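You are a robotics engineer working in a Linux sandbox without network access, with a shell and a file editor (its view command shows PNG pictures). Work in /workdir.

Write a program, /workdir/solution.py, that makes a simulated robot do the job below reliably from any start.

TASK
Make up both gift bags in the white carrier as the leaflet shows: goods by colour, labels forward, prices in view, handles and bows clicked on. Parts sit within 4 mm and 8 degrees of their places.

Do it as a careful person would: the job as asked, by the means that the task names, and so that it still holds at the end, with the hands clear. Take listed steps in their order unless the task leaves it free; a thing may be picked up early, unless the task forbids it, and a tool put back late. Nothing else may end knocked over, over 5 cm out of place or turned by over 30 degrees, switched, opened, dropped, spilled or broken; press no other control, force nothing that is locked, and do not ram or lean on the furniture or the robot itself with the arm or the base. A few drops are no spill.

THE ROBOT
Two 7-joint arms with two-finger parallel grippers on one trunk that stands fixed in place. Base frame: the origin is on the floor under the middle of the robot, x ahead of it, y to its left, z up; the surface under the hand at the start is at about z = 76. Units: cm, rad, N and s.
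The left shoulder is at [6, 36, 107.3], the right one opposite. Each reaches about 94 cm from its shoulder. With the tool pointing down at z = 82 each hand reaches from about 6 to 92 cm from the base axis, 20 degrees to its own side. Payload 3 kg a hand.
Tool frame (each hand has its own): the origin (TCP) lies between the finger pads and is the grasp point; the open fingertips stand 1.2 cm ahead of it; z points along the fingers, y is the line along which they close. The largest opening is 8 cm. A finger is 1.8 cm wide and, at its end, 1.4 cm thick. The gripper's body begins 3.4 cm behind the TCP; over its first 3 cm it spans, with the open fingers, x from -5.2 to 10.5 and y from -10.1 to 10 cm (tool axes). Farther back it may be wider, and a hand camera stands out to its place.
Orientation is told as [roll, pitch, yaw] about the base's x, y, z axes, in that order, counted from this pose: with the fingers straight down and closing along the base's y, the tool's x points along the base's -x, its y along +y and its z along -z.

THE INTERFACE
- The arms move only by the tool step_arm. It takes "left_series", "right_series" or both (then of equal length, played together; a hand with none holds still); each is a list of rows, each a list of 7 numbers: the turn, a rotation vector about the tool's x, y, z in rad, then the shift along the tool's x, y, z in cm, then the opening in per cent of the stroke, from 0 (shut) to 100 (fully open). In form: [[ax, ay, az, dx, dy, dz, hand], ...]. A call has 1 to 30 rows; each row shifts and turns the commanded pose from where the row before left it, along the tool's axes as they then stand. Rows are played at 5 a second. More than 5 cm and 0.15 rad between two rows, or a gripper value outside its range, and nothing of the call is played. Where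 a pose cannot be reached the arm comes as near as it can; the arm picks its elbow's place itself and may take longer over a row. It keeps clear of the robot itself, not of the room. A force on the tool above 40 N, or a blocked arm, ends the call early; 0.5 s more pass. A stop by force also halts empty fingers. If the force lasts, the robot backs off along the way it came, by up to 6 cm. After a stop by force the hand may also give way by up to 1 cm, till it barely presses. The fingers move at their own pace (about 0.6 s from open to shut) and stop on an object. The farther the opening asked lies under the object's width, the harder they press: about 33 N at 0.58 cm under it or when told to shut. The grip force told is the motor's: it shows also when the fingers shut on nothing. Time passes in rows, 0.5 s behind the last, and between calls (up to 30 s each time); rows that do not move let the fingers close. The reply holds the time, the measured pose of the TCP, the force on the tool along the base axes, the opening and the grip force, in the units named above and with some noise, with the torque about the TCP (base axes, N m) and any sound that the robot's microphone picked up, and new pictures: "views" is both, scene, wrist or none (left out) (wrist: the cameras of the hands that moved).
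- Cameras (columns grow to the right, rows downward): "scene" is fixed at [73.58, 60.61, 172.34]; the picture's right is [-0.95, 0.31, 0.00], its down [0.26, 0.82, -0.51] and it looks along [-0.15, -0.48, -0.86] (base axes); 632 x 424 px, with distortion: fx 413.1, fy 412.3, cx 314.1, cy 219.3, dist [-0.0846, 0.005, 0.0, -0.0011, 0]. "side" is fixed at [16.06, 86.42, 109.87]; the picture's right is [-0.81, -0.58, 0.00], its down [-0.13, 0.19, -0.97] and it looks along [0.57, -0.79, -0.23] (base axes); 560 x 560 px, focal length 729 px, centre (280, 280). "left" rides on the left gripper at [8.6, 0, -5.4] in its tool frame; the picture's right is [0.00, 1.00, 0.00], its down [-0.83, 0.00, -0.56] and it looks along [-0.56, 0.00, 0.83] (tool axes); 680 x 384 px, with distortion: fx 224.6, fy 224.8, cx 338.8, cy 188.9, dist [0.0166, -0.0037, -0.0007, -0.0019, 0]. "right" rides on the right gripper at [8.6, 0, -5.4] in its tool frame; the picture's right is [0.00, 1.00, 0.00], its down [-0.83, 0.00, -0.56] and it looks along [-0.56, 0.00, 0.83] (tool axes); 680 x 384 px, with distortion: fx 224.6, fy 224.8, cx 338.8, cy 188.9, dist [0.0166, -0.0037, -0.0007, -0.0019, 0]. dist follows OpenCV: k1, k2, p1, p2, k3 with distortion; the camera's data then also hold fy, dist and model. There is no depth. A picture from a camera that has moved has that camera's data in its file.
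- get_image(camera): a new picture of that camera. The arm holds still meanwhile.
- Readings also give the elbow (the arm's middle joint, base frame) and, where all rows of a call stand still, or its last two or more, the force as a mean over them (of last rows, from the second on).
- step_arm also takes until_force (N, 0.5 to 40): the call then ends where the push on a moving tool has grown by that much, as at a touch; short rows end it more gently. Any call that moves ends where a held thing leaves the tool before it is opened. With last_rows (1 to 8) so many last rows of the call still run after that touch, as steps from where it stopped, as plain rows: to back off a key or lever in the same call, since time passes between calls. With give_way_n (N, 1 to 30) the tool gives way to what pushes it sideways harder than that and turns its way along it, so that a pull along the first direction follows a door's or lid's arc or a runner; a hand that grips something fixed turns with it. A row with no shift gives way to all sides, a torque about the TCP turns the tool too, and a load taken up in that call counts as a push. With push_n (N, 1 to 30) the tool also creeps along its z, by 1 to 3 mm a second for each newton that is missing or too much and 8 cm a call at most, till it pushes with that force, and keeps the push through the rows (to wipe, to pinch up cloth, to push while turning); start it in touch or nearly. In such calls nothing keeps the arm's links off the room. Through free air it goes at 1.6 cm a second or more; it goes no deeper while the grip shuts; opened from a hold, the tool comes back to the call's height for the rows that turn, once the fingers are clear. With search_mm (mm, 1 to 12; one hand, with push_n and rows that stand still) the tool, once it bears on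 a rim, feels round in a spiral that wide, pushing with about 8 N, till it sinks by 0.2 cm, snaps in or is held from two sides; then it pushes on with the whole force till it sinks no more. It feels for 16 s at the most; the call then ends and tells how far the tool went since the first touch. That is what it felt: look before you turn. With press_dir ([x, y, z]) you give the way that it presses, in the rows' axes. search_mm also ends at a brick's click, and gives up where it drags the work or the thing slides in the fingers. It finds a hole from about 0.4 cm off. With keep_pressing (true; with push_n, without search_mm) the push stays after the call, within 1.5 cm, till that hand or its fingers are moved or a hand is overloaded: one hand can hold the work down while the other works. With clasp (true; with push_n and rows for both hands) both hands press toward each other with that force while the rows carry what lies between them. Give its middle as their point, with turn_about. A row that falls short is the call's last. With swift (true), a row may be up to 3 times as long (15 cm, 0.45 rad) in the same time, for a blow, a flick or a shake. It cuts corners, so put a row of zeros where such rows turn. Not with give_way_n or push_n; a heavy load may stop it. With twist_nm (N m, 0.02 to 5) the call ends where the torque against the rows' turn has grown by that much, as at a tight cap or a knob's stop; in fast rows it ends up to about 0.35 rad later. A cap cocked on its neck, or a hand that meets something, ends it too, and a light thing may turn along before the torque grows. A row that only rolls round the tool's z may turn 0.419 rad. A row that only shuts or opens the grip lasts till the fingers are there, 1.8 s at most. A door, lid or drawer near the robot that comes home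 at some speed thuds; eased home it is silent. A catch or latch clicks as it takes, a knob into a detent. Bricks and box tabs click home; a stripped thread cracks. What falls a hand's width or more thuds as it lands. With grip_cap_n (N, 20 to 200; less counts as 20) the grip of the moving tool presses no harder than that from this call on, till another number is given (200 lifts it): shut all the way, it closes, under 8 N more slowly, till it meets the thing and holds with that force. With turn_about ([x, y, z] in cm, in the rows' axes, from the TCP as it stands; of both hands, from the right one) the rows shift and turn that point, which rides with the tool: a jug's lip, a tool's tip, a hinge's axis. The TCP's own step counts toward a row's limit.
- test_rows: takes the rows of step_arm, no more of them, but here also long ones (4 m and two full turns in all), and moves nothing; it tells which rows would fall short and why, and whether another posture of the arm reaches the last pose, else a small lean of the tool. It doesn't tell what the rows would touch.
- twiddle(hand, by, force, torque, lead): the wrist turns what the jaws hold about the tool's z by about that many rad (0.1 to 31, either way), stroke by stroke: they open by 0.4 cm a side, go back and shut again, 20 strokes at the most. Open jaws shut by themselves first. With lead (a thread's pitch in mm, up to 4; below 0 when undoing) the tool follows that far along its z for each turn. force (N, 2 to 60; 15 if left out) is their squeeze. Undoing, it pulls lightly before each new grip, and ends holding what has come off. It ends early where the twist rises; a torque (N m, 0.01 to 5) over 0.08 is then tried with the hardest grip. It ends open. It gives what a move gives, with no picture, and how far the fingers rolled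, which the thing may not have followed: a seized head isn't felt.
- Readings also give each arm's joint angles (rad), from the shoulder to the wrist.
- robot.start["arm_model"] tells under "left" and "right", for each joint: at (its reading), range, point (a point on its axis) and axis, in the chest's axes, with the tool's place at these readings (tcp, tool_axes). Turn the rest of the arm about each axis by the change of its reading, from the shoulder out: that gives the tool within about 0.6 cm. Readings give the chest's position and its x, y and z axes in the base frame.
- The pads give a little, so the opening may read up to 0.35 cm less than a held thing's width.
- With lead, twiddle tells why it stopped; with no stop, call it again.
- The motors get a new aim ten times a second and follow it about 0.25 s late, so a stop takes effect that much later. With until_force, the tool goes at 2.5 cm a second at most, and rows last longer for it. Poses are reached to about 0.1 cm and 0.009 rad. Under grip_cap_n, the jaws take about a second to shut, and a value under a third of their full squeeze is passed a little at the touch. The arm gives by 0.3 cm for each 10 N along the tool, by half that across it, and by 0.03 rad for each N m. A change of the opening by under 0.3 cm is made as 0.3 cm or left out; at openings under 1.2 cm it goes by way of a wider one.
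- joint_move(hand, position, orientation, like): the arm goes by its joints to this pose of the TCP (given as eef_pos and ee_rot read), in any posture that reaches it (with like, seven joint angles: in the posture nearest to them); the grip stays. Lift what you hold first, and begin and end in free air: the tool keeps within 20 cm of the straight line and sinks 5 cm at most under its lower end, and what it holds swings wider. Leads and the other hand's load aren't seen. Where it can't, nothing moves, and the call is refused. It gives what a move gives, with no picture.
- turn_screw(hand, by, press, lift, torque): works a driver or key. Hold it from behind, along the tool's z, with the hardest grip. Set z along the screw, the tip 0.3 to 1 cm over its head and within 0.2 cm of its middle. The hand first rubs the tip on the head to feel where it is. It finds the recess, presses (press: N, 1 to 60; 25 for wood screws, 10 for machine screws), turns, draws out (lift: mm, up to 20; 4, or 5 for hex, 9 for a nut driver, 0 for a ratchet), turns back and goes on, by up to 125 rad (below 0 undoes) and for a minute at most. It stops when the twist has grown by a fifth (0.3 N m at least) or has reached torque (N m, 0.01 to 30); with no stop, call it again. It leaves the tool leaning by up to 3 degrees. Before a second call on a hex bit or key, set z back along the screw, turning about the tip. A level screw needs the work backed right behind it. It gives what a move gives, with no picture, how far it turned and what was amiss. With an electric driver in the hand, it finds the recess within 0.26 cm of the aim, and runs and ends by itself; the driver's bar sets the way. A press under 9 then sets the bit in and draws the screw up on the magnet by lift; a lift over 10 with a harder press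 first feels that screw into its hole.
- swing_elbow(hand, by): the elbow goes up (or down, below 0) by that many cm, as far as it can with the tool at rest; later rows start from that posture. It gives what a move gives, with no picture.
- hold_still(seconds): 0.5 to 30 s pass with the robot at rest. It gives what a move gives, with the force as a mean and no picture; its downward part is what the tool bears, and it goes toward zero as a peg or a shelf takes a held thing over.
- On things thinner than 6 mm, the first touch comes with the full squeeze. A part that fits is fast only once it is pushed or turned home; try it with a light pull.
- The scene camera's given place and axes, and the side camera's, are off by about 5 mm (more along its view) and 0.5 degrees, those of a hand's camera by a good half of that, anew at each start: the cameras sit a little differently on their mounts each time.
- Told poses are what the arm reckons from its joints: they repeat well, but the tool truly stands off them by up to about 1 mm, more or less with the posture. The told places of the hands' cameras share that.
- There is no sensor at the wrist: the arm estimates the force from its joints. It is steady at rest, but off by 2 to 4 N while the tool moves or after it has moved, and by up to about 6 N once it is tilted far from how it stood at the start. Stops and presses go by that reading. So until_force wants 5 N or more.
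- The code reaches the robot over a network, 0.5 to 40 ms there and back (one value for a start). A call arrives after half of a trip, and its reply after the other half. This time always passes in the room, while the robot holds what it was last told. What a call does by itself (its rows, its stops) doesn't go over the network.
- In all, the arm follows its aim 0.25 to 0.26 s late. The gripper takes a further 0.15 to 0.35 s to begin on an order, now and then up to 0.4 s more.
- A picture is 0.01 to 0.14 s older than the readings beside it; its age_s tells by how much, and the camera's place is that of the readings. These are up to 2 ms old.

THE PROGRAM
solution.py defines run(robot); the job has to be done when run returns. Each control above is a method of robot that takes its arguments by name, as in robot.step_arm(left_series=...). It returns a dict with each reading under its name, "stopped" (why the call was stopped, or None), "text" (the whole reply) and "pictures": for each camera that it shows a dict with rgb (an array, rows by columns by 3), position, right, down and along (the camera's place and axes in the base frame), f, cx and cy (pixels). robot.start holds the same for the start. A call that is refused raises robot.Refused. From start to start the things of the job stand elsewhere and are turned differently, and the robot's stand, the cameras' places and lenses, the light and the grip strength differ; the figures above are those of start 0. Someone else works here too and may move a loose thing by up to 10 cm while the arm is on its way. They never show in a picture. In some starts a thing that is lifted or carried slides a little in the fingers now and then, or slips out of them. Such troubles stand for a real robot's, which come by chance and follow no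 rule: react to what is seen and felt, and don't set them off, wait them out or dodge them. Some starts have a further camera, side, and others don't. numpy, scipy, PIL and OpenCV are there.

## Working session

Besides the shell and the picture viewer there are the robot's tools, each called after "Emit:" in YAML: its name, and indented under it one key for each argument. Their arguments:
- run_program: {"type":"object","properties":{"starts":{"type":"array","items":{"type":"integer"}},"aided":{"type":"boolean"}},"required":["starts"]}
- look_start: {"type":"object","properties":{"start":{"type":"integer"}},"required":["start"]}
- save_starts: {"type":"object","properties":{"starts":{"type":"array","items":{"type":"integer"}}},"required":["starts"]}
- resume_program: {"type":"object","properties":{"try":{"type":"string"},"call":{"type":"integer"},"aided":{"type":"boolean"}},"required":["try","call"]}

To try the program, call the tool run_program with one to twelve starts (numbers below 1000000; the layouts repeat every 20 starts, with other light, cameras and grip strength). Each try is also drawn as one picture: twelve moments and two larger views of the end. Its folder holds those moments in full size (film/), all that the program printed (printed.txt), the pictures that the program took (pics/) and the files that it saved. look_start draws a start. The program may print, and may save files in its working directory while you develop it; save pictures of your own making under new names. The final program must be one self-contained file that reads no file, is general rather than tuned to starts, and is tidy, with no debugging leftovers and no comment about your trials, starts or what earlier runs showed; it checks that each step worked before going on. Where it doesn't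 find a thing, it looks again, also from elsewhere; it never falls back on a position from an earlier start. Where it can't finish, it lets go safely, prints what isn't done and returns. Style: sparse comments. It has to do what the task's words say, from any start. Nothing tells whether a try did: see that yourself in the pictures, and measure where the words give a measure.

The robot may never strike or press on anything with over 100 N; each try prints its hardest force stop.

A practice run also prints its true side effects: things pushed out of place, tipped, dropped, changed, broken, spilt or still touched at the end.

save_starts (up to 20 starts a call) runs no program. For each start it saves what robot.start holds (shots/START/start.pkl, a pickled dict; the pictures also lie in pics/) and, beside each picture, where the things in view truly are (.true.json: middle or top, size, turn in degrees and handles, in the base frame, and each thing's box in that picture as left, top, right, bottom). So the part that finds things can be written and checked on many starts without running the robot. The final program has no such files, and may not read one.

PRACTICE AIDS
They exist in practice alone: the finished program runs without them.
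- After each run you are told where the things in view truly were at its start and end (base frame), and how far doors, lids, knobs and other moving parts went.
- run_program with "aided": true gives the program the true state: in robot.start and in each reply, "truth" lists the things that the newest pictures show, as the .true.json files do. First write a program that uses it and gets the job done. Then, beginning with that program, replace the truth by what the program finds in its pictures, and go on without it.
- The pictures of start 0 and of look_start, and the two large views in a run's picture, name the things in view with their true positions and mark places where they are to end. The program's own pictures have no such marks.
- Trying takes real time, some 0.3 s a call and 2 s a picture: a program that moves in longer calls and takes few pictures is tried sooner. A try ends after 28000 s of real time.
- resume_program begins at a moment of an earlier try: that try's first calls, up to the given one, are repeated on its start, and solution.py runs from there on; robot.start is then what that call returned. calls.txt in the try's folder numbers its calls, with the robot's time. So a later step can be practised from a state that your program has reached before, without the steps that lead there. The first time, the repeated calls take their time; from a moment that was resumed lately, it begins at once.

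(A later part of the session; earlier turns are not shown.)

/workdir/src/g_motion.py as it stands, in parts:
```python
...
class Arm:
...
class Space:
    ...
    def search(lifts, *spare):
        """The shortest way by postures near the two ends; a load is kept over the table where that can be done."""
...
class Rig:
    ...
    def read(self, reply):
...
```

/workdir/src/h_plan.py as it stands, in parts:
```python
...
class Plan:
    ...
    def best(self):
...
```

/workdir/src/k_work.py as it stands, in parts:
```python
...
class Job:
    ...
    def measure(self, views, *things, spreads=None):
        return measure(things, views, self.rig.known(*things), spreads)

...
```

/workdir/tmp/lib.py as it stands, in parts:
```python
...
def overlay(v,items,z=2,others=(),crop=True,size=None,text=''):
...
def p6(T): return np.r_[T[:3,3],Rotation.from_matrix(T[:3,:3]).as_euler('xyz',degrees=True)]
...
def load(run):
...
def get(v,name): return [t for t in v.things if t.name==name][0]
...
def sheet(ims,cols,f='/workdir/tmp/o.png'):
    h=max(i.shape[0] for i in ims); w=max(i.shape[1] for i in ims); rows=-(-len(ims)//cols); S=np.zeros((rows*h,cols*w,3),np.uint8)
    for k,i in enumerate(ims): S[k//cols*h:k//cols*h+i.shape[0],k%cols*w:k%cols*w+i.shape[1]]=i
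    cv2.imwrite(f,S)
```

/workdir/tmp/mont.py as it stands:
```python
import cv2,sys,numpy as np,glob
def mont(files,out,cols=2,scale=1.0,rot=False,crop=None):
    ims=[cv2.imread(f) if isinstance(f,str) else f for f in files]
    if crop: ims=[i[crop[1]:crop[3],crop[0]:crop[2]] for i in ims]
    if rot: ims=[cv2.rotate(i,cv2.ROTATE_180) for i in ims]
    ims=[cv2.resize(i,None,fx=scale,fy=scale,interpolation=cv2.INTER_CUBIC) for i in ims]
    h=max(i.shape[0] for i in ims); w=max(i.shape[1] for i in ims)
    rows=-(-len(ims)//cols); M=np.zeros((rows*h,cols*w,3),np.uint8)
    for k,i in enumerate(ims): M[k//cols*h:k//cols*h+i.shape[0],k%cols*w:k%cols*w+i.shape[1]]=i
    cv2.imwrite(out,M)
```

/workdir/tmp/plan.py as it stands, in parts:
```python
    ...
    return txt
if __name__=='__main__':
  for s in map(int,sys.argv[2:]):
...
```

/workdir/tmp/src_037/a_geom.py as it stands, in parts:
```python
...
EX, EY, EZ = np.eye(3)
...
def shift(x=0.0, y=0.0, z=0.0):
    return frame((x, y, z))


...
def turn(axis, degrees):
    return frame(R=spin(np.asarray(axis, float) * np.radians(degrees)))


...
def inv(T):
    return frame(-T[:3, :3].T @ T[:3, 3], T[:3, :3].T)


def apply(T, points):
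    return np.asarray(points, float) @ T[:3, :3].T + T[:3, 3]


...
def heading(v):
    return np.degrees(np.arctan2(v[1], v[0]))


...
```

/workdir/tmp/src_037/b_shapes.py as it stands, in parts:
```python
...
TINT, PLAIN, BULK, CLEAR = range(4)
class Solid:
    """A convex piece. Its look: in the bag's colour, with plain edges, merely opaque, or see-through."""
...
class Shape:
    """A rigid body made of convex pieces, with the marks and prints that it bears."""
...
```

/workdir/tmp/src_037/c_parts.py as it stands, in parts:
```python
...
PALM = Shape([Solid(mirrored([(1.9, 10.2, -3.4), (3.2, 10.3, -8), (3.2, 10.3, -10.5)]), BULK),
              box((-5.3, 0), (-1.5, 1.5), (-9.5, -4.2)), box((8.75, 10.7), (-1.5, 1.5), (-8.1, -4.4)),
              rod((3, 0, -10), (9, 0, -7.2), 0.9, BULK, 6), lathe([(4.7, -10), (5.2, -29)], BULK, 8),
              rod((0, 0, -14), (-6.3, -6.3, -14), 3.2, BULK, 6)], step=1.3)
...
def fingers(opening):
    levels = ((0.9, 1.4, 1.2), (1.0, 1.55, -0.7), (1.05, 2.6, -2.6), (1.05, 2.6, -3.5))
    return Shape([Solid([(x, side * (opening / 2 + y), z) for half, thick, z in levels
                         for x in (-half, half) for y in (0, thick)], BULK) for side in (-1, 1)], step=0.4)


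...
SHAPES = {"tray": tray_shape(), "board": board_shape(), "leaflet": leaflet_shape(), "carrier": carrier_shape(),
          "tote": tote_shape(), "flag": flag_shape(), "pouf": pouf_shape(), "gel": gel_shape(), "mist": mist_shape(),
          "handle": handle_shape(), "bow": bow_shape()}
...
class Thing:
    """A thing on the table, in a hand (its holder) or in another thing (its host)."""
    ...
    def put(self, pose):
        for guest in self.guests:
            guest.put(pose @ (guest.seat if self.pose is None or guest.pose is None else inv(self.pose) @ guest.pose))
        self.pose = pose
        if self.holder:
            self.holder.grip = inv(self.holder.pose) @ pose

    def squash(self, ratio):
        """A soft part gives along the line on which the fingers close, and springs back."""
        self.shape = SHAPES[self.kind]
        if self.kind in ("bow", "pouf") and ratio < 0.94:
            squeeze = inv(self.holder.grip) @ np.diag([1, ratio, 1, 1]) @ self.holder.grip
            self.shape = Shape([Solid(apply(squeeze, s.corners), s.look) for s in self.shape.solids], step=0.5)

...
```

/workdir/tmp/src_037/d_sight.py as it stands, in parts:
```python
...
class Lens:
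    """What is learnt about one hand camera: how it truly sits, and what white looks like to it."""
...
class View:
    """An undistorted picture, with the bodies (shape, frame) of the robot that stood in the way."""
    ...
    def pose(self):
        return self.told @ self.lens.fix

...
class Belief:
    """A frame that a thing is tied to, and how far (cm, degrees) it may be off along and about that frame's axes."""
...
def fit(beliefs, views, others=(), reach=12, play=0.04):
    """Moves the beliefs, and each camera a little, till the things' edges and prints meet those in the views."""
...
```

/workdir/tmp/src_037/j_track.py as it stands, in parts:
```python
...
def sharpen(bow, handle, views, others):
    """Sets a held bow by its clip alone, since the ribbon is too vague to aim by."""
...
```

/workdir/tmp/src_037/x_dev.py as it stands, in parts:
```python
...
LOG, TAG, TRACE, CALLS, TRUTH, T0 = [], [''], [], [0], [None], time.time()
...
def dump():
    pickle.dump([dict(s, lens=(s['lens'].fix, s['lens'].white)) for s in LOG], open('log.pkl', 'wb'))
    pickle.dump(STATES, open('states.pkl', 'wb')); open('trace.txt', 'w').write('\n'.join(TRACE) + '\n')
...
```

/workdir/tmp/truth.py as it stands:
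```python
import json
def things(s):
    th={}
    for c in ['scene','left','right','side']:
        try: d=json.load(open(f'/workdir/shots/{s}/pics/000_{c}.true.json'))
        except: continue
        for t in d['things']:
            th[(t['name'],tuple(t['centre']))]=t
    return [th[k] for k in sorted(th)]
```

```bash
cd /workdir && cat > tmp/b201.py <<'EOF'
exec(open('tmp/lib.py').read())
V=load('runs/040_start201'); ims=[]
for k in (175,176,177,178,179,180,181,182):
    v=V[k]; after=V[179 if k<179 else 183]; b=get(after,'purple bow')
    T=v.log['poses']['right']@inv(after.log['poses']['right'])@b.pose
    t=[t for t in v.log['truth'] if t['name']=='purple clip bow']
    print(k,v.hand,v.pose[:3,3],p6(T),p6(inv(T)@v.log['poses']['right']),[(x['centre'],x['yaw'],x['tilt']) for x in t],v.log['widths'])
    sh=Shape([Solid(apply(inv(inv(v.log['poses']['right'])@T)@np.diag([1,3.17/3.8,1,1])@inv(v.log['poses']['right'])@T,s.corners),s.look) for s in SHAPES['bow'].solids],step=.5)
    ims.append(overlay(v,[(sh,T)],z=4,size=380,text=str(k)))
sheet(ims,4)
EOF
python tmp/b201.py; sed -n 60,175p src/d_sight.py
```

```text
175 right [ 74.68  -2.41 102.68] [ 73.98   7.89 102.24  -4.74  -1.59 -94.51] [   1.06   -0.04    5.17 -170.25   60.86   14.3 ] [([74.4, 7.9, 105.7], -90.0, 6)] {'left': 3.22, 'right': 3.13}
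176 left [ 74.22  24.85 105.29] [ 73.97   7.9  102.24  -4.74  -1.59 -94.51] [   1.06   -0.04    5.17 -170.25   60.86   14.3 ] [([74.4, 8.0, 105.7], -90.0, 6)] {'left': 7.97, 'right': 3.19}
177 left [ 56.93   7.81 105.41] [ 73.96   7.91 102.24  -4.74  -1.59 -94.51] [   1.06   -0.04    5.17 -170.25   60.86   14.3 ] [([74.4, 8.0, 105.7], -90.0, 6)] {'left': 7.97, 'right': 3.19}
178 left [ 74.23  24.83 105.29] [ 73.96   7.89 102.24  -4.74  -1.59 -94.51] [   1.06   -0.04    5.17 -170.25   60.86   14.3 ] [([74.4, 8.0, 105.7], -90.0, 6)] {'left': 7.97, 'right': 3.19}
179 right [ 75.6   -2.23 102.66] [ 74.01   8.21 102.43  -0.3    0.79 -91.9 ] [   1.23    0.04    5.2  -169.9    60.07   16.8 ] [([74.3, 8.1, 105.9], -85.0, 12)] {'left': 7.97, 'right': 3.16}
180 left [ 74.09  25.05 105.34] [ 73.99   8.24 102.42  -0.3    0.79 -91.9 ] [   1.23    0.04    5.2  -169.9    60.07   16.8 ] [([74.2, 8.2, 105.9], -85.0, 12)] {'left': 7.97, 'right': 3.16}
181 left [ 57.44   3.55 105.47] [ 73.99   8.25 102.39  -0.3    0.79 -91.9 ] [   1.23    0.04    5.2  -169.9    60.07   16.8 ] [([74.2, 8.2, 105.9], -85.0, 12)] {'left': 7.97, 'right': 3.16}
182 left [ 74.13  25.11 105.37] [ 73.99   8.24 102.4   -0.3    0.79 -91.9 ] [   1.23    0.04    5.2  -169.9    60.07   16.8 ] [([74.2, 8.2, 105.9], -85.0, 12)] {'left': 7.97, 'right': 3.16}

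    def shows(self, points, bodies=(), grow=0.15):
        pixels = self.project(points)
        shown = ((pixels > 4) & (pixels < self.size - (5, 26))).all(1)
        for shape, T in (*self.screens, *bodies):
            if shown.any():
                shown[shown] = ~shape.hides(T, self.pose[:3, 3], points[shown], grow)
        return shown


# ---------------------------------------------------------------- fitting shapes to pictures

def outline(shape, T, eye):
    """The edges of a shape that show from the eye: points, tangents, inward hints, looks, and which bound it."""
    e = shape.edges
    toward = apply(inv(T), eye) - e[:, :3]
    one, other = (toward * e[:, 6:9]).sum(1) > 0, (toward * e[:, 9:12]).sum(1) > 0
    bend = (e[:, 6:9] * e[:, 9:12]).sum(1)
    keep = (one != other) | (one & other & ((bend < 0.5) | (bend > 0.99995)))
    keep[keep] = ~shape.hides(T, eye, apply(T, e[keep, :3]), -0.03)
    e, R = e[keep], T[:3, :3].T
    return apply(T, e[:, :3]), e[:, 3:6] @ R, -(e[:, 6:9] + e[:, 9:12]) @ R, e[:, 12], (one != other)[keep]


def edge_cues(thing, T, view, bodies, reach):
    """For each edge point in view: the picture's normal there, and where and how strongly edges lie along it."""
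    points, tangents, inward, looks, bounding = outline(thing.shape, T, view.pose[:3, 3])
    pixels = view.project(points)
    along = view.project(points + 0.01 * tangents) - pixels
    keep = view.shows(points, bodies) & (np.linalg.norm(along, axis=1) > 1e-4 * view.K[0, 0] / 3)
    if keep.sum() < 3:
        return None
    points, pixels, along, looks, bounding = points[keep], pixels[keep], unit(along[keep]), looks[keep], bounding[keep]
    normals = along[:, ::-1] * (1, -1)
    inward = view.project(points + 0.01 * inward[keep]) - pixels
    normals *= np.where((normals * inward).sum(1, keepdims=True) > 0, -1, 1)
    steps = np.arange(-reach - 3, reach + 4.0)
    grid, rgb = pixels[:, None] + steps[:, None] * normals[:, None], view.rgb
    profile = sum(sample(rgb, grid + k * along[:, None]) for k in (-1.5, 0, 1.5)) / 3
    slope = np.linalg.norm(profile[:, 3:-1] - profile[:, 1:-3], axis=2)
    before, here, after = slope[:, :-2], slope[:, 1:-1], slope[:, 2:]
    peak = (here > before) & (here >= after)
    offsets = steps[3:-3] + 0.5 * (after - before) / np.maximum(2 * here - before - after, 1e-6) * peak
    contrast = here / (profile[:, 3:-3].mean(2) + 0.25)
    weights = peak * contrast ** 2 / (contrast ** 2 + 0.08 ** 2)
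    if thing.colour and (looks == TINT).any():
        own = tint(profile, thing.colour)
        inside, outside = own[:, 1:-5], own[:, 6:]
        gate = np.where(bounding[:, None], inside * (1 - 0.7 * outside), np.minimum(inside, outside) * 0.6)
        weights *= np.where(looks[:, None] == TINT, gate, 0.6)
    return points, pixels, normals, offsets, weights


def adjoint(T, centre):
    """Maps a small motion in the frame T to one in world axes about the centre."""
    R, A = T[:3, :3], np.zeros((6, 6))
    A[:3, :3], A[3:, 3:], A[:3, 3:] = R, R, np.cross(T[:3, 3] - centre, R.T).T
    return A


class Belief:
    """A frame that a thing is tied to, and how far (cm, degrees) it may be off along and about that frame's axes."""

    def __init__(self, thing, anchor, spread, start=None):
        self.thing, self.anchor, self.spread = thing, anchor, np.array(spread) * ([1] * 3 + [np.pi / 180] * 3)
        self.prior = self.pose = thing.pose if start is None else start
        self.score = self.support = 0.0


def fit(beliefs, views, others=(), reach=12, play=0.04):
    """Moves the beliefs, and each camera a little, till the things' edges and prints meet those in the views."""
    centre, n = beliefs[0].thing.middle, len(beliefs)
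    about = lambda x: shift(*centre) @ twist(x) @ shift(*-centre)
    drift = np.zeros((len(views), 6))
    for blur in [b for b in (reach / 2.5, reach / 6) if b > 1.5] + [1.2]:
        cues = []
        for i, belief in enumerate(beliefs):
            bodies = [(t.shape, t.pose) for t in others] + [(b.thing.shape, b.pose) for b in beliefs if b is not belief]
            for j, view in enumerate(views):
                T = about(-drift[j]) @ belief.pose
                for cue in (edge_cues(belief.thing, T, view, bodies, int(2.5 * blur + 1)),
                            *(p.cues(T, view, bodies, 2.5 * blur + 1) for p in belief.thing.prints)):
                    if cue is not None:
                        cues.append((i, j, apply(inv(T), cue[0]), *cue[1:]))
        for sigma in blur * np.array([1, 1, 0.85, 0.7, 0.6, 0.5]):
            H, g, tally = np.zeros((6 * (n + len(views)),) * 2), np.zeros(6 * (n + len(views))), np.zeros((n, 2))
            for i, j, local, pixels, normals, offsets, weights in cues:
                view, points = views[j], apply(about(-drift[j]) @ beliefs[i].pose, local)
                now, C = view.project(points), view.pose
                miss = offsets - ((now - pixels) * normals).sum(1, keepdims=True)
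                odds = weights * np.exp(-0.5 * (miss / sigma) ** 2)
                total = odds.sum(1)
                trust, miss = total / (total + 0.1), (odds * miss).sum(1) / (total + 1e-9)
                pull = np.c_[normals * view.K[0, 0], -(normals * (now - view.K[:2, 2])).sum(1)] @ C[:3, :3].T
                pull /= ((points - C[:3, 3]) @ C[:3, 2])[:, None]
                J = np.c_[pull, np.cross(points - centre, pull)]
                w = trust * min(1, 120 / len(points)) / (0.7 + 0.3 * sigma) ** 2
                rows = np.r_[6 * i:6 * i + 6, 6 * (n + j):6 * (n + j) + 6]
                J = np.c_[J, -J]
                H[np.ix_(rows, rows)] += J.T @ (J * w[:, None])
                g[rows] += J.T @ (w * miss)
                tally[i] += np.minimum(total / 0.25, 1).sum(), len(points)
            ties = [(b.anchor, b.spread, shift(*-centre) @ b.pose @ inv(b.prior) @ shift(*centre)) for b in beliefs]
            ties += [(v.pose, np.array([play] * 3 + [0.001] * 3), twist(x)) for v, x in zip(views, drift)]
            for k, (anchor, spread, gone) in enumerate(ties):
                W = np.linalg.inv(adjoint(anchor, centre)) / spread[:, None]
                H[6 * k:6 * k + 6, 6 * k:6 * k + 6] += W.T @ W
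                g[6 * k:6 * k + 6] -= W.T @ W @ np.r_[gone[:3, 3], rotvec(gone)]
            step = np.linalg.solve(H, g).reshape(-1, 6)
            drift += step[n:]
            for belief, x, (met, seen) in zip(beliefs, step, tally):
                belief.pose, belief.score, belief.support = about(x) @ belief.pose, met / max(seen, 10), met
    return drift
```

View /workdir/tmp/o.png

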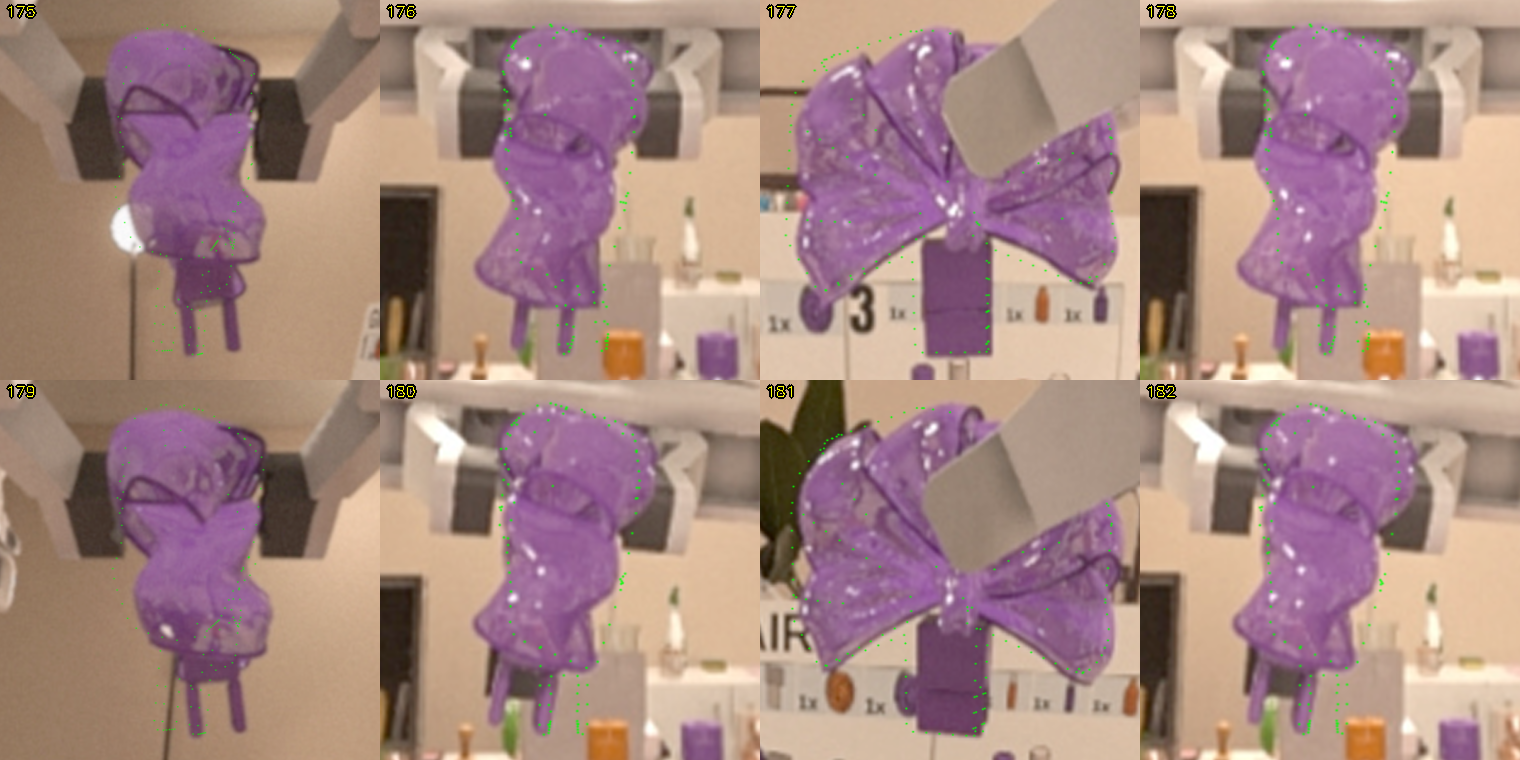

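```bash
cd /workdir && ls -d runs/*/log.pkl | wc -l; cat > tmp/bowfit.py <<'EOF'
# collects every bow line-up (views + poses) from dev runs
exec(open('tmp/lib.py').read())
import re
cases=[]
for run in sorted(glob.glob('runs/0[1-4]*')):
    if int(run[5:8])<18 or not os.path.exists(run+'/log.pkl') or not os.path.exists(run+'/trace.txt'): continue
    L=open(run+'/trace.txt').read().split('\n'); groups=[]
    for i,l in enumerate(L):
        if 'fit clip' in l:
            m=re.search(r'fit \[([\d, ]+)\] (\w+) handle',L[i-1])
            if m:
                rest=' '.join(L[i+1:i+80]); rest=rest[:re.search(r'fit \[|$',rest).start()]
                groups.append(([int(x) for x in m.group(1).split(',')],m.group(2),'snap' in rest,rest.count('height')))
    if not groups: continue
    S=pickle.load(open(run+'/log.pkl','rb'))
    for ids,col,ok,n in groups:
        if max(ids)<len(S): cases.append((run,ids,col,ok,n,[S[i] for i in ids]))
pickle.dump(cases,open('tmp/bowcases.pkl','wb')); print(len(cases),sum(c[3] for c in cases))
EOF
python tmp/bowfit.py; ls -la tmp/bowcases.pkl
```

```text
114
150 125
-rw-r--r-- 1 agent agent 79014110 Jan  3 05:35 tmp/bowcases.pkl
```

```bash
cd /workdir && cat > tmp/bowfit2.py <<'EOF'
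exec(open('tmp/lib.py').read())
cases=pickle.load(open('tmp/bowcases.pkl','rb'))
def setup(c):
    run,ids,col,ok,n,S=c; V=[]
    for s in S:
        h=s['hand']; o='left' if h=='right' else 'right'; L=Lens(); L.fix,L.white=s['lens']
        V.append(View(dict(s['pic'],rgb=cv2.imdecode(s['png'],1)),L,[(fingers(round(s['widths'][h],1)),s['poses'][h]),(fingers(round(s['widths'][o],1)),s['poses'][o]),(PALM,s['poses'][o])]))
    s=S[-1]; things=[Thing(*t) for t in s['things']]; bow=[t for t in things if t.name==col+' bow'][0]; handle=[t for t in things if t.name==col+' handle'][0]
    arm=Arm(S[0]['hand']); arm.pose=s['poses'][arm.name]; bow.holder=arm; arm.load=bow; bow.put(bow.pose); bow.squash(s['widths'][arm.name]/3.8)
    tr=[t for x in S for t in x['truth'] or [] if t['name']==col+' clip bow']
    return V,bow,handle,[t for t in things if t not in(bow,handle)],tr[-1] if tr else None
def err(T,t):
    if t is None: return ''
    return '%s y%.0f t%.0f/%d'%((apply(T,(0,0,t['size'][2]/2))-t['centre']).round(1),(heading(T[:3,0])-t['yaw']+180)%360-180,np.degrees(np.arccos(T[2,2])),t['tilt'])
if __name__=='__main__':
  for k in range(int(sys.argv[1]),len(cases),2):
    c=cases[k]; V,bow,handle,others,t=setup(c); T0=bow.pose
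    measure([bow,handle],V,others); T1=bow.pose; c1=bow.clarity*.3*.85
    solids=bow.shape.solids; clip=Thing('bow',bow.colour,T1,Shape(solids[:3]+[Solid(s.corners,BULK) for s in solids[3:]])); R=[]
    for a in (-12,-6,0,6,12):
        start=T1@shift(0,0,5)@turn(EX,a)@shift(0,0,-5)
        b=Belief(clip,start@shift(0,0,1),(0.25,0.25,0.25,0.7,0.7,0.7),start); fit([b],V,others+[handle],8); R.append(b)
    sharpen(bow,handle,V,others); T2=bow.pose; best=max(R,key=lambda b:b.score)
    print(k,c[0][5:],c[2][0],'ok' if c[3] else 'NO',c[4],'s%.2f'%c1,' '.join('%.2f@%.1f'%(b.score,(inv(T2)@b.pose)[1,3]) for b in R),'|',err(T2,t),'|',err(best.pose,t),flush=True)
EOF
export OMP_NUM_THREADS=1 OPENBLAS_NUM_THREADS=1; (timeout 560 python tmp/bowfit2.py 0 > tmp/a.txt 2>&1 & timeout 560 python tmp/bowfit2.py 1 > tmp/b.txt 2>&1; wait); sort -n tmp/a.txt tmp/b.txt | awk '$4=="NO" || $5>1' | cut -c1-200; wc -l tmp/a.txt tmp/b.txt; sort -n tmp/a.txt tmp/b.txt | awk '$4=="ok" && $5==1' | cut -c1-200 | head -25
```

```text
0 018_start60 p ok 3 s0.55 0.44@-1.0 0.44@-0.1 0.56@0.0 0.50@0.1 0.41@0.2 | [-0.2 -0.1 -0.1] y-2 t2/1 | [-0.2 -0.1 -0.1] y-2 t2/1
3 018_start63 o NO 5 s0.54 0.42@-0.2 0.55@-0.1 0.61@0.0 0.59@0.1 0.46@0.4 | [-0.1 -0.   0. ] y-3 t9/10 | [-0.1 -0.   0. ] y-3 t9/10
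4 018_start63 o NO 5 s0.51 0.55@-0.2 0.71@-0.1 0.66@-0.0 0.58@0.2 0.52@1.0 | [-0.2  0.  -0. ] y-4 t1/4 | [-0. -0. -0.] y-4 t6/4
5 018_start63 o NO 5 s0.54 0.45@-0.2 0.58@-0.1 0.61@0.0 0.55@0.2 0.47@0.9 | [-0.1  0.  -0. ] y-5 t2/3 | [-0.1  0.  -0. ] y-5 t2/3
13 019_start82 o ok 3 s0.57 0.46@-0.9 0.61@-0.1 0.67@-0.0 0.63@0.1 0.44@0.6 | [-0.1 -0.1  0. ] y-2 t3/3 | [-0.1 -0.1  0. ] y-2 t3/3
19 019_start87 o ok 4 s0.50 0.42@-1.0 0.47@-0.1 0.50@-0.0 0.50@0.0 0.43@0.8 | [-0.1 -0.1 -0. ] y-2 t4/4 | [-0.2 -0.1 -0. ] y-2 t3/4
21 019_start88 o NO 5 s0.49 0.47@-1.0 0.34@-0.8 0.54@0.0 0.51@0.0 0.37@0.9 | [-0.1 -0.2 -0. ] y-3 t6/4 | [-0.1 -0.2 -0. ] y-3 t6/4
22 019_start88 o ok 5 s0.54 0.45@-1.0 0.57@-0.1 0.68@-0.0 0.65@0.0 0.36@1.0 | [-0.1 -0.2 -0. ] y-4 t3/3 | [-0.1 -0.3 -0. ] y-4 t3/3
23 019_start91 p ok 5 s0.53 0.49@-1.0 0.55@-0.1 0.67@-0.0 0.66@0.0 0.48@0.2 | [-0.1 -0.  -0. ] y-3 t7/8 | [-0.1 -0.  -0. ] y-3 t7/8
26 019_start92 o ok 3 s0.46 0.52@-1.0 0.55@-0.1 0.63@0.0 0.42@0.2 0.44@0.9 | [-0.2 -0.1 -0.1] y2 t3/1 | [-0.2 -0.1 -0.1] y2 t3/1
27 019_start94 p NO 0 s0.51 0.37@-0.9 0.45@-0.1 0.59@0.0 0.51@0.1 0.43@0.9 | [-0.  -0.2  0.1] y-1 t6/7 | [-0.  -0.2  0.1] y-1 t6/7
28 019_start94 p ok 5 s0.53 0.38@-0.9 0.27@-0.3 0.50@0.0 0.53@0.2 0.36@1.0 | [-0.2 -0.3  0.1] y-5 t1/1 | [-0.4 -0.3  0.1] y-5 t5/1
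31 019_start96 o ok 3 s0.58 0.47@-0.5 0.72@-0.1 0.75@-0.0 0.70@0.1 0.51@0.9 | [-0.1 -0.   0.1] y-3 t3/3 | [-0.1 -0.   0.1] y-3 t3/3
36 020_start100 o ok 4 s0.54 0.43@-0.8 0.63@-0.0 0.64@0.0 0.50@0.1 0.39@1.0 | [-0.1 -0.2  0.2] y0 t1/3 | [-0.1 -0.2  0.2] y-1 t1/3
37 020_start101 p ok 2 s0.47 0.39@-1.0 0.26@-0.5 0.48@0.0 0.47@0.0 0.39@0.8 | [ 0.2 -0.1  0. ] y1 t4/5 | [ 0.2 -0.1  0. ] y1 t4/5
38 020_start102 p ok 5 s0.52 0.38@-0.9 0.46@-0.2 0.50@-0.0 0.54@0.1 0.46@0.2 | [-0.1 -0.2  0. ] y-2 t3/4 | [-0.4 -0.2  0.1] y-2 t3/4
39 020_start102 o ok 5 s0.53 0.43@-0.4 0.63@-0.1 0.61@0.1 0.54@0.3 0.51@0.8 | [-0.   0.1 -0. ] y-2 t6/5 | [ 0.3  0.1 -0. ] y-2 t7/5
40 020_start106 p NO 8 s0.58 0.48@-0.2 0.59@-0.1 0.65@0.0 0.59@0.1 0.40@0.9 | [-0.1 -0.2  0. ] y-1 t7/8 | [-0.1 -0.2  0. ] y-1 t7/8
41 020_start106 p NO 8 s0.55 0.44@-0.8 0.54@-0.0 0.58@0.0 0.59@0.1 0.59@1.0 | [ 0.  -0.1 -0.1] y-5 t2/2 | [-0.3 -0.1 -0. ] y-5 t8/2
42 020_start106 p ok 2 s0.57 0.59@-0.1 0.69@-0.0 0.70@0.0 0.61@0.1 0.46@1.0 | [-0.1 -0.1 -0. ] y-4 t1/2 | [-0.  -0.1 -0. ] y-4 t1/2
44 020_start110 p ok 2 s0.52 0.41@-0.9 0.36@-0.8 0.52@0.0 0.47@0.1 0.54@0.9 | [-0.1  0.2  0.1] y-3 t4/3 | [0.1 0.3 0. ] y-2 t13/3
45 020_start110 o ok 5 s0.50 0.35@-0.9 0.41@-0.4 0.65@-0.0 0.57@0.1 0.41@1.0 | [-0.2  0.1  0.1] y-3 t1/1 | [-0.2  0.1  0.1] y-3 t1/1
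51 020_start115 o ok 6 s0.56 0.49@-0.9 0.50@-0.1 0.58@0.0 0.56@0.1 0.43@1.0 | [-0. -0.  0.] y-1 t5/4 | [-0. -0.  0.] y-1 t5/4
55 021_start121 p ok 5 s0.60 0.36@-1.0 0.42@-0.1 0.53@0.0 0.42@0.1 0.45@0.1 | [-0.1  0.  -0.2] y-3 t9/10 | [-0.1  0.  -0.2] y-3 t9/10
57 021_start122 p ok 4 s0.57 0.43@-1.0 0.56@-0.1 0.65@-0.0 0.60@0.1 0.51@0.1 | [-0.  -0.1 -0.1] y-2 t2/2 | [-0.  -0.1 -0.1] y-2 t2/2
58 021_start122 o ok 6 s0.53 0.33@-0.5 0.57@-0.1 0.59@0.0 0.58@0.2 0.42@0.9 | [-0.2  0.   0. ] y-3 t8/7 | [-0.1  0.   0. ] y-3 t8/7
59 021_start123 p NO 0 s0.50 0.27@-0.6 0.61@-0.1 0.65@0.0 0.63@0.1 0.47@1.0 | [-0.  -0.1 -0. ] y-2 t6/7 | [-0.  -0.1 -0. ] y-2 t6/7
60 021_start123 p ok 5 s0.56 0.43@-0.9 0.59@-0.1 0.74@0.0 0.72@0.1 0.32@1.0 | [-0.1 -0.1 -0. ] y-3 t1/1 | [-0.1 -0.1 -0. ] y-3 t1/1
61 021_start123 o NO 0 s0.60 0.53@-0.4 0.80@-0.1 0.79@0.0 0.67@0.2 0.43@0.7 | [-0.1 -0.1  0. ] y-3 t3/4 | [ 0.1 -0.2 -0. ] y-3 t7/4
62 021_start123 o ok 5 s0.54 0.52@-0.2 0.59@-0.0 0.55@0.1 0.47@0.3 0.50@0.8 | [-0.1 -0.  -0. ] y-5 t1/2 | [ 0.2 -0.  -0. ] y-5 t5/2
63 021_start124 p ok 5 s0.57 0.45@-1.0 0.49@-0.1 0.55@0.0 0.54@0.1 0.48@0.2 | [-0.1  0.1 -0.1] y-3 t6/5 | [-0.1  0.1 -0.1] y-3 t6/5
64 021_start124 o NO 0 s0.46 0.30@-0.5 0.60@-0.1 0.64@-0.0 0.62@0.1 0.40@0.9 | [-0.2 -0.2  0.1] y-2 t10/11 | [-0.2 -0.2  0.1] y-2 t10/11
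69 021_start127 o NO 0 s0.47 0.36@-0.9 0.53@-0.1 0.63@0.0 0.60@0.2 0.38@0.9 | [-0.2 -0.   0.1] y-3 t5/4 | [-0.2 -0.   0.1] y-3 t5/4
70 021_start127 o ok 8 s0.46 0.39@-0.8 0.52@-0.1 0.55@0.0 0.30@0.6 0.35@1.0 | [-0.2  0.  -0. ] y-4 t3/4 | [-0.2  0.  -0.1] y-5 t4/4
71 021_start128 p ok 5 s0.52 0.44@-1.0 0.53@-0.1 0.70@0.0 0.63@0.1 0.38@1.0 | [-0.  -0.3 -0. ] y-2 t1/3 | [-0.  -0.3 -0. ] y-2 t1/3
72 021_start128 o NO 6 s0.48 0.33@-0.4 0.58@-0.0 0.54@0.0 0.63@0.9 0.58@1.0 | [-0.5  0.1 -0. ] y5 t4/7 | [ 0.1 -0.3 -0. ] y5 t7/7
73 021_start128 o NO 0 s0.50 0.42@-1.0 0.52@-0.1 0.54@-0.0 0.49@0.1 0.31@1.0 | [-0.  -0.2 -0. ] y-3 t8/7 | [-0.  -0.2 -0. ] y-3 t8/7
75 021_start129 p ok 5 s0.55 0.35@-0.9 0.45@-0.1 0.46@0.0 0.45@0.1 0.30@0.7 | [-0.1 -0.   0. ] y-2 t7/8 | [-0.1 -0.   0. ] y-2 t7/8
78 021_start130 o ok 5 s0.54 0.48@-0.2 0.59@-0.1 0.60@0.0 0.44@0.4 0.47@0.8 | [ 0.  -0.1  0.1] y-4 t1/1 | [ 0.  -0.1  0.1] y-4 t1/1
82 022_start132 o ok 2 s0.55 0.47@-0.3 0.64@-0.1 0.59@-0.0 0.55@0.1 0.51@0.8 | [ 0.2 -0.1 -0. ] y-2 t3/5 | [ 0.4 -0.1 -0. ] y-2 t9/5
83 022_start133 p ok 4 s0.50 0.39@-0.9 0.40@-0.8 0.53@0.0 0.48@0.1 0.46@0.9 | [ 0.2 -0.1  0.1] y1 t4/5 | [ 0.2 -0.1  0.1] y1 t4/5
87 022_start135 p ok 3 s0.52 0.38@-0.9 0.60@-0.0 0.62@0.0 0.43@0.8 0.47@0.8 | [-0.2 -0.1  0.1] y-2 t8/10 | [-0.2 -0.1  0.1] y-2 t8/10
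90 022_start136 o ok 3 s0.52 0.34@-0.9 0.58@-0.1 0.61@-0.0 0.48@0.3 0.42@0.8 | [0. 0. 0.] y-3 t3/3 | [0. 0. 0.] y-3 t3/3
91 022_start137 p NO 8 s0.53 0.41@-1.0 0.57@-0.1 0.59@0.0 0.53@0.1 0.42@0.8 | [-0.  -0.1  0.1] y-3 t8/10 | [-0.  -0.1  0.1] y-3 t8/10
92 022_start137 p ok 7 s0.59 0.43@-0.9 0.62@-0.0 0.65@0.0 0.62@0.1 0.46@1.0 | [-0.2 -0.2  0.1] y-2 t6/9 | [-0.2 -0.2  0.1] y-2 t6/9
99 022_start151 o NO 0 s0.50 0.29@-0.5 0.66@-0.1 0.70@0.0 0.63@0.1 0.38@0.5 | [-0. -0.  0.] y-2 t8/7 | [-0. -0.  0.] y-2 t8/7
102 022_start154 o ok 5 s0.54 0.52@-0.2 0.72@-0.1 0.75@0.0 0.58@0.3 0.53@0.9 | [-0.  -0.2  0. ] y-3 t0/3 | [-0.  -0.2  0. ] y-3 t0/3
109 025_start162 p ok 3 s0.50 0.36@-1.0 0.42@-0.1 0.53@0.0 0.48@0.1 0.38@0.9 | [-0.3 -0.2 -0. ] y-1 t2/5 | [-0.3 -0.2 -0. ] y-1 t2/5
113 025_start164 p ok 5 s0.60 0.37@-0.9 0.59@-0.1 0.71@0.0 0.67@0.0 0.47@0.9 | [-0.  0.  0.] y-3 t10/11 | [-0.  0.  0.] y-3 t10/11
119 025_start167 o NO 8 s0.49 0.34@-0.9 0.47@-0.1 0.56@-0.0 0.44@0.4 0.44@0.9 | [0.1 0.1 0.1] y0 t6/6 | [0.1 0.1 0.1] y-1 t6/6
120 025_start167 o NO 8 s0.53 0.32@-0.9 0.45@-0.1 0.61@0.0 0.50@0.2 0.47@1.0 | [ 0.  -0.1  0. ] y-2 t6/6 | [ 0.  -0.1  0. ] y-2 t6/6
123 025_start168 o NO 0 s0.52 0.41@-0.9 0.44@-0.9 0.54@0.0 0.51@0.1 0.32@0.8 | [-0.3 -0.3 -0.1] y-1 t7/5 | [-0.3 -0.3 -0.1] y-1 t7/5
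125 025_start169 p ok 5 s0.54 0.43@-0.3 0.36@-0.1 0.39@0.0 0.43@0.1 0.35@1.0 | [-0.2 -0.   0.1] y-2 t7/10 | [-0.5 -0.  -0. ] y-3 t1/10
129 025_start171 p ok 5 s0.57 0.35@-1.0 0.67@-0.1 0.65@-0.0 0.61@0.1 0.48@0.1 | [-0.1 -0.   0. ] y-3 t6/7 | [ 0.2 -0.  -0. ] y-3 t3/7
131 028_start176 p ok 4 s0.50 0.33@-0.9 0.38@-0.9 0.58@0.0 0.49@0.1 0.35@0.9 | [ 0.  -0.   0.1] y1 t7/6 | [ 0.  -0.   0.1] y1 t7/6
132 028_start176 o ok 5 s0.54 0.43@-0.3 0.68@-0.1 0.74@-0.0 0.67@0.1 0.50@0.9 | [ 0.1  0.  -0. ] y-2 t5/5 | [ 0.1 -0.  -0. ] y-2 t5/5
136 040_start201 p NO 2 s0.54 0.42@-0.8 0.33@-0.7 0.47@0.0 0.38@0.2 0.36@1.1 | [ 0.  -0.2 -0. ] y-3 t5/6 | [ 0.1 -0.2 -0. ] y-3 t5/6
137 040_start201 p NO 2 s0.44 0.18@-0.5 0.33@-0.0 0.33@-0.0 0.42@1.0 0.47@1.0 | [-0.2 -0.  -0. ] y-6 t2/12 | [ 0.2 -0.  -0. ] y-7 t11/12
138 040_start201 p NO 2 s0.44 0.19@-0.6 0.32@-0.1 0.39@-0.0 0.45@0.8 0.48@0.9 | [-0.2 -0.   0. ] y-4 t1/11 | [-0.  -0.1  0. ] y-4 t11/11
139 040_start201 p NO 2 s0.45 0.19@-0.7 0.34@-0.1 0.40@-0.1 0.49@0.8 0.49@0.8 | [-0.2 -0.2 -0.1] y-7 t2/11 | [-0.1 -0.2 -0.1] y-6 t13/11
140 040_start201 p NO 2 s0.44 0.18@-0.8 0.39@-0.1 0.40@-0.0 0.44@0.8 0.45@0.8 | [-0.1 -0.   0. ] y-4 t1/11 | [-0.  -0.1  0. ] y-4 t12/11
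145 040_start209 p ok 3 s0.63 0.46@-0.9 0.60@-0.1 0.69@-0.0 0.65@0.0 0.45@0.9 | [-0.  -0.1  0.1] y-4 t8/10 | [-0.1 -0.1  0.1] y-4 t8/10
146 040_start215 p NO 6 s0.52 0.39@-0.9 0.36@-0.4 0.56@0.0 0.57@0.1 0.49@1.0 | [-0.2 -0.1 -0. ] y-2 t6/10 | [-0.4 -0.1  0. ] y-2 t3/10
147 040_start215 p NO 0 s0.57 0.35@-1.0 0.52@-0.1 0.62@0.0 0.57@0.1 0.36@1.0 | [-0.2 -0.1  0.1] y-3 t8/9 | [-0.2 -0.1  0.1] y-3 t8/9
149 040_start219 p ok 3 s0.52 0.45@-0.9 0.49@-0.1 0.47@0.0 0.44@0.1 0.38@1.1 | [-0.1  0.1  0. ] y-3 t3/2 | [ 0.2  0.1 -0. ] y-3 t3/2
   75 tmp/a.txt
   75 tmp/b.txt
  150 total
1 018_start60 o ok 1 s0.57 0.50@-0.9 0.75@-0.1 0.76@-0.0 0.75@0.1 0.42@0.8 | [ 0.1 -0.1  0. ] y0 t1/1 | [ 0.1 -0.1  0. ] y0 t1/1
2 018_start63 p ok 1 s0.56 0.45@-0.9 0.64@-0.0 0.69@0.0 0.66@0.1 0.50@1.0 | [-0.2 -0.1  0. ] y-1 t3/1 | [-0.2 -0.1  0. ] y-1 t3/1
6 018_start63 o ok 1 s0.54 0.42@-0.2 0.63@-0.1 0.63@0.0 0.61@0.2 0.44@0.6 | [-0.1  0.1 -0. ] y-3 t1/1 | [-0.1  0.1 -0. ] y-3 t1/1
7 018_start65 o ok 1 s0.51 0.26@-0.4 0.56@-0.1 0.66@0.0 0.59@0.1 0.34@0.9 | [-0.1 -0.  -0. ] y-0 t0/1 | [-0.1 -0.  -0. ] y-0 t0/1
8 018_start65 p ok 1 s0.57 0.45@-1.0 0.67@-0.1 0.76@0.0 0.69@0.1 0.57@0.2 | [ 0.1 -0.1  0. ] y-2 t8/10 | [ 0.1 -0.1  0. ] y-2 t8/10
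9 018_start79 p ok 1 s0.57 0.47@-1.1 0.53@-0.3 0.59@-0.1 0.55@0.0 0.41@0.9 | [ 0.1 -0.   0.1] y-0 t5/6 | [ 0.1 -0.1  0.1] y-0 t6/6
10 018_start79 o ok 1 s0.55 0.39@-0.7 0.74@-0.1 0.70@0.0 0.63@0.1 0.55@0.7 | [ 0.1  0.  -0.1] y1 t1/3 | [ 0.3  0.  -0.1] y0 t5/3
11 019_start81 p ok 1 s0.44 0.38@-1.0 0.41@-0.2 0.44@-0.1 0.40@0.0 0.34@0.9 | [ 0.2 -0.1  0.1] y-0 t5/5 | [-0.  -0.1  0.1] y-0 t6/5
12 019_start82 p ok 1 s0.54 0.35@-0.9 0.62@-0.1 0.71@0.0 0.66@0.1 0.51@0.1 | [-0. -0. -0.] y0 t2/5 | [-0. -0. -0.] y0 t2/5
14 019_start84 p ok 1 s0.50 0.42@-0.9 0.56@-0.1 0.61@-0.0 0.62@0.1 0.32@0.9 | [-0.1 -0.2  0.1] y-2 t6/4 | [-0.4 -0.2  0.1] y-2 t11/4
15 019_start84 o ok 1 s0.53 0.39@-0.5 0.65@-0.1 0.74@-0.0 0.68@0.1 0.40@0.8 | [-0.2  0.1  0.1] y-1 t2/2 | [-0.3  0.1  0.1] y-1 t2/2
16 019_start86 p ok 1 s0.54 0.36@-1.0 0.51@-0.1 0.56@0.0 0.54@0.1 0.43@0.5 | [-0.3 -0.1  0.1] y-1 t5/5 | [-0.3 -0.1  0.1] y-1 t5/5
17 019_start86 o ok 1 s0.52 0.41@-0.9 0.73@-0.1 0.77@0.0 0.69@0.1 0.49@0.9 | [-0.  -0.2  0. ] y1 t2/1 | [-0.  -0.2  0. ] y1 t2/1
18 019_start87 p ok 1 s0.47 0.41@-0.9 0.43@-0.1 0.46@0.0 0.50@0.1 0.45@0.2 | [-0.1 -0.  -0. ] y-2 t6/4 | [-0.4 -0.  -0.1] y-2 t12/4
20 019_start88 p ok 1 s0.50 0.41@-0.9 0.55@-0.0 0.60@0.0 0.56@0.1 0.46@1.0 | [-0.1 -0.1  0. ] y-1 t4/4 | [-0.1 -0.1  0. ] y-1 t4/4
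24 019_start91 o ok 1 s0.49 0.37@-0.4 0.61@-0.1 0.66@-0.0 0.66@0.1 0.44@0.5 | [-0.2 -0.1  0. ] y-3 t1/2 | [-0.2 -0.1  0. ] y-3 t1/2
25 019_start92 p ok 1 s0.55 0.44@-0.9 0.67@-0.0 0.74@-0.0 0.64@0.1 0.51@1.0 | [-0.1 -0.2 -0. ] y-2 t2/1 | [-0.1 -0.2 -0. ] y-2 t2/1
29 019_start94 o ok 1 s0.51 0.46@-0.2 0.64@-0.1 0.72@0.0 0.60@0.1 0.48@0.9 | [-0.1  0.1 -0. ] y-2 t0/3 | [-0.1  0.  -0. ] y-2 t0/3
30 019_start96 p ok 1 s0.56 0.42@-0.8 0.43@-0.2 0.55@0.0 0.55@0.2 0.30@0.7 | [-0.1 -0.2 -0. ] y-2 t6/5 | [-0.1 -0.2 -0. ] y-2 t5/5
32 019_start97 p ok 1 s0.56 0.38@-1.0 0.64@-0.1 0.67@0.0 0.63@0.0 0.54@0.1 | [-0.2 -0.2 -0.1] y-2 t6/6 | [-0.2 -0.2 -0.1] y-2 t6/6
33 019_start97 o ok 1 s0.48 0.34@-0.5 0.56@-0.1 0.61@0.0 0.52@0.1 0.42@0.9 | [-0.2  0.  -0.1] y-1 t3/3 | [-0.2  0.  -0.1] y-1 t3/3
34 019_start98 p ok 1 s0.51 0.42@-1.0 0.61@-0.1 0.61@-0.0 0.58@0.1 0.40@1.0 | [-0.   0.1  0. ] y-1 t0/1 | [ 0.2  0.  -0. ] y-1 t6/1
35 019_start98 o ok 1 s0.49 0.46@-0.2 0.64@-0.1 0.67@0.0 0.59@0.1 0.40@0.8 | [-0.2 -0.1 -0. ] y1 t2/3 | [-0.2 -0.1 -0. ] y1 t2/3
43 020_start109 p ok 1 s0.56 0.51@-0.9 0.48@-0.8 0.62@-0.0 0.59@0.1 0.48@0.2 | [-0.2 -0.   0. ] y-3 t7/6 | [-0.3 -0.   0. ] y-3 t7/6
46 020_start111 o ok 1 s0.51 0.39@-0.9 0.62@-0.0 0.64@0.0 0.59@0.1 0.27@0.5 | [-0.1 -0.1  0.1] y-2 t7/5 | [-0.1 -0.1  0.1] y-2 t7/5
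```

```bash
cd /workdir && cat > tmp/bowfit3.py <<'EOF'
import sys
A=sys.argv[1:]; __name__='x'
exec(open('tmp/bowfit2.py').read())
def e(T,t): return np.r_[apply(T,(0,0,t['size'][2]/2))-t['centre'],(heading(T[:3,0])-t['yaw']+180)%360-180,np.degrees(np.arccos(T[2,2]))-t['tilt']]
out=[]
for k in range(int(A[0]),len(cases),2):
    c=cases[k]; V,bow,handle,others,t=setup(c); ratio=c[5][-1]['widths'][bow.holder.name]/3.8; row=[]
    if t is None: continue
    measure([bow,handle],V,others); T1=bow.pose; sharpen(bow,handle,V,others); row.append(e(bow.pose,t)); bow.put(T1)
    for _ in range(2):
        bow.squash(ratio); measure([bow],V,others+[handle])
    row.append(e(bow.pose,t)); bow.squash(ratio); sharpen(bow,handle,V,others); row.append(e(bow.pose,t))
    g=bow.holder.grip; out.append((k,np.array(row),g[1,:3],t['size'],bow.pose))
pickle.dump(out,open(f'tmp/bf{A[0]}.pkl','wb'))
EOF
export OMP_NUM_THREADS=1 OPENBLAS_NUM_THREADS=1; (timeout 560 python tmp/bowfit3.py 0 > tmp/a.txt 2>&1 & timeout 560 python tmp/bowfit3.py 1 > tmp/b.txt 2>&1; wait); cat tmp/a.txt tmp/b.txt; python - <<'EOF'
import pickle,numpy as np
np.set_printoptions(precision=2,suppress=True,linewidth=170)
O=pickle.load(open('/workdir/tmp/bf0.pkl','rb'))+pickle.load(open('/workdir/tmp/bf1.pkl','rb'))
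E=np.array([o[1] for o in O]); G=np.array([o[2]*np.sign(o[2][1]) for o in O]); print(len(E),O[0][3]); print(np.median(E,0)); print(E.std(0))
print('tool y in bow frame',np.degrees(G[:,[0,2]]).mean(0),np.degrees(G[:,[0,2]]).std(0)); print(np.sort(np.degrees(G[:,0])).round()); print(np.sort(np.degrees(G[:,2])).round())
print('facing',np.array([np.sign(o[4][1,0]) for o in O]).mean())
for j in range(3): print(np.corrcoef(np.c_[E[:,j],G[:,[0,2]]].T)[5:,:5])
EOF
```

```text
150 [7.9, 3.5, 7.0]
[[-0.09 -0.06  0.01 -1.87 -0.41]
 [-0.1  -0.09  0.03 -2.92  0.25]
 [-0.1  -0.08  0.01 -2.8   0.15]]
[[0.11 0.11 0.07 1.66 2.12]
 [0.09 0.09 0.06 1.6  2.31]
 [0.12 0.1  0.07 1.57 2.23]]
tool y in bow frame [-5.   -0.13] [3.85 5.05]
[-14. -14. -14. -13. -13. -13. -12. -12. -12. -12. -11. -10. -10. -10. -10. -10. -10. -10. -10.  -9.  -9.  -9.  -9.  -9.  -9.  -9.  -9.  -9.  -8.  -8.  -8.  -8.  -8.
  -8.  -8.  -8.  -8.  -8.  -8.  -8.  -8.  -8.  -8.  -7.  -7.  -7.  -7.  -7.  -7.  -7.  -7.  -7.  -7.  -6.  -6.  -6.  -6.  -6.  -6.  -6.  -6.  -6.  -5.  -5.  -5.  -5.
  -5.  -5.  -5.  -5.  -5.  -5.  -5.  -5.  -5.  -5.  -5.  -5.  -5.  -4.  -4.  -4.  -4.  -4.  -4.  -4.  -4.  -4.  -4.  -4.  -4.  -4.  -4.  -3.  -3.  -3.  -3.  -3.  -3.
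  -3.  -3.  -3.  -3.  -3.  -3.  -3.  -3.  -2.  -2.  -2.  -2.  -2.  -2.  -2.  -2.  -2.  -2.  -2.  -2.  -2.  -1.  -1.  -1.  -1.  -1.  -1.  -1.  -1.  -1.  -1.  -1.  -1.
  -1.  -0.  -0.  -0.  -0.  -0.  -0.  -0.   0.   0.   2.   2.   2.   2.   2.   3.   3.   3.]
[-10. -10. -10.  -9.  -9.  -9.  -8.  -8.  -8.  -8.  -8.  -8.  -7.  -7.  -7.  -7.  -7.  -7.  -7.  -6.  -6.  -6.  -6.  -6.  -5.  -5.  -5.  -5.  -5.  -5.  -5.  -5.  -5.
  -5.  -4.  -4.  -4.  -4.  -4.  -4.  -4.  -4.  -3.  -3.  -3.  -2.  -2.  -2.  -2.  -2.  -2.  -2.  -2.  -2.  -2.  -2.  -2.  -2.  -2.  -1.  -1.  -1.  -1.  -1.  -1.  -1.
  -1.  -1.  -1.  -1.  -1.  -1.  -1.  -1.  -0.  -0.  -0.  -0.  -0.  -0.  -0.  -0.   0.   0.   0.   0.   0.   1.   1.   1.   1.   1.   1.   1.   2.   2.   2.   2.   2.
   2.   2.   2.   2.   2.   2.   3.   3.   3.   3.   3.   4.   4.   4.   4.   4.   4.   4.   4.   4.   4.   5.   5.   5.   5.   5.   6.   6.   6.   6.   6.   6.   6.
   6.   6.   7.   7.   7.   7.   7.   8.   8.   8.   8.   9.  10.  10.  10.  10.  11.  11.]
facing -1.0
[[ 0.19  0.3   0.13  0.24 -0.07]
 [ 0.01  0.1   0.12 -0.13 -0.47]]
[[ 0.11  0.25  0.27  0.61 -0.06]
 [-0.05  0.07  0.14 -0.06 -0.48]]
[[ 0.12  0.29  0.14  0.6  -0.07]
 [-0.08 -0.05  0.07 -0.05 -0.48]]
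```

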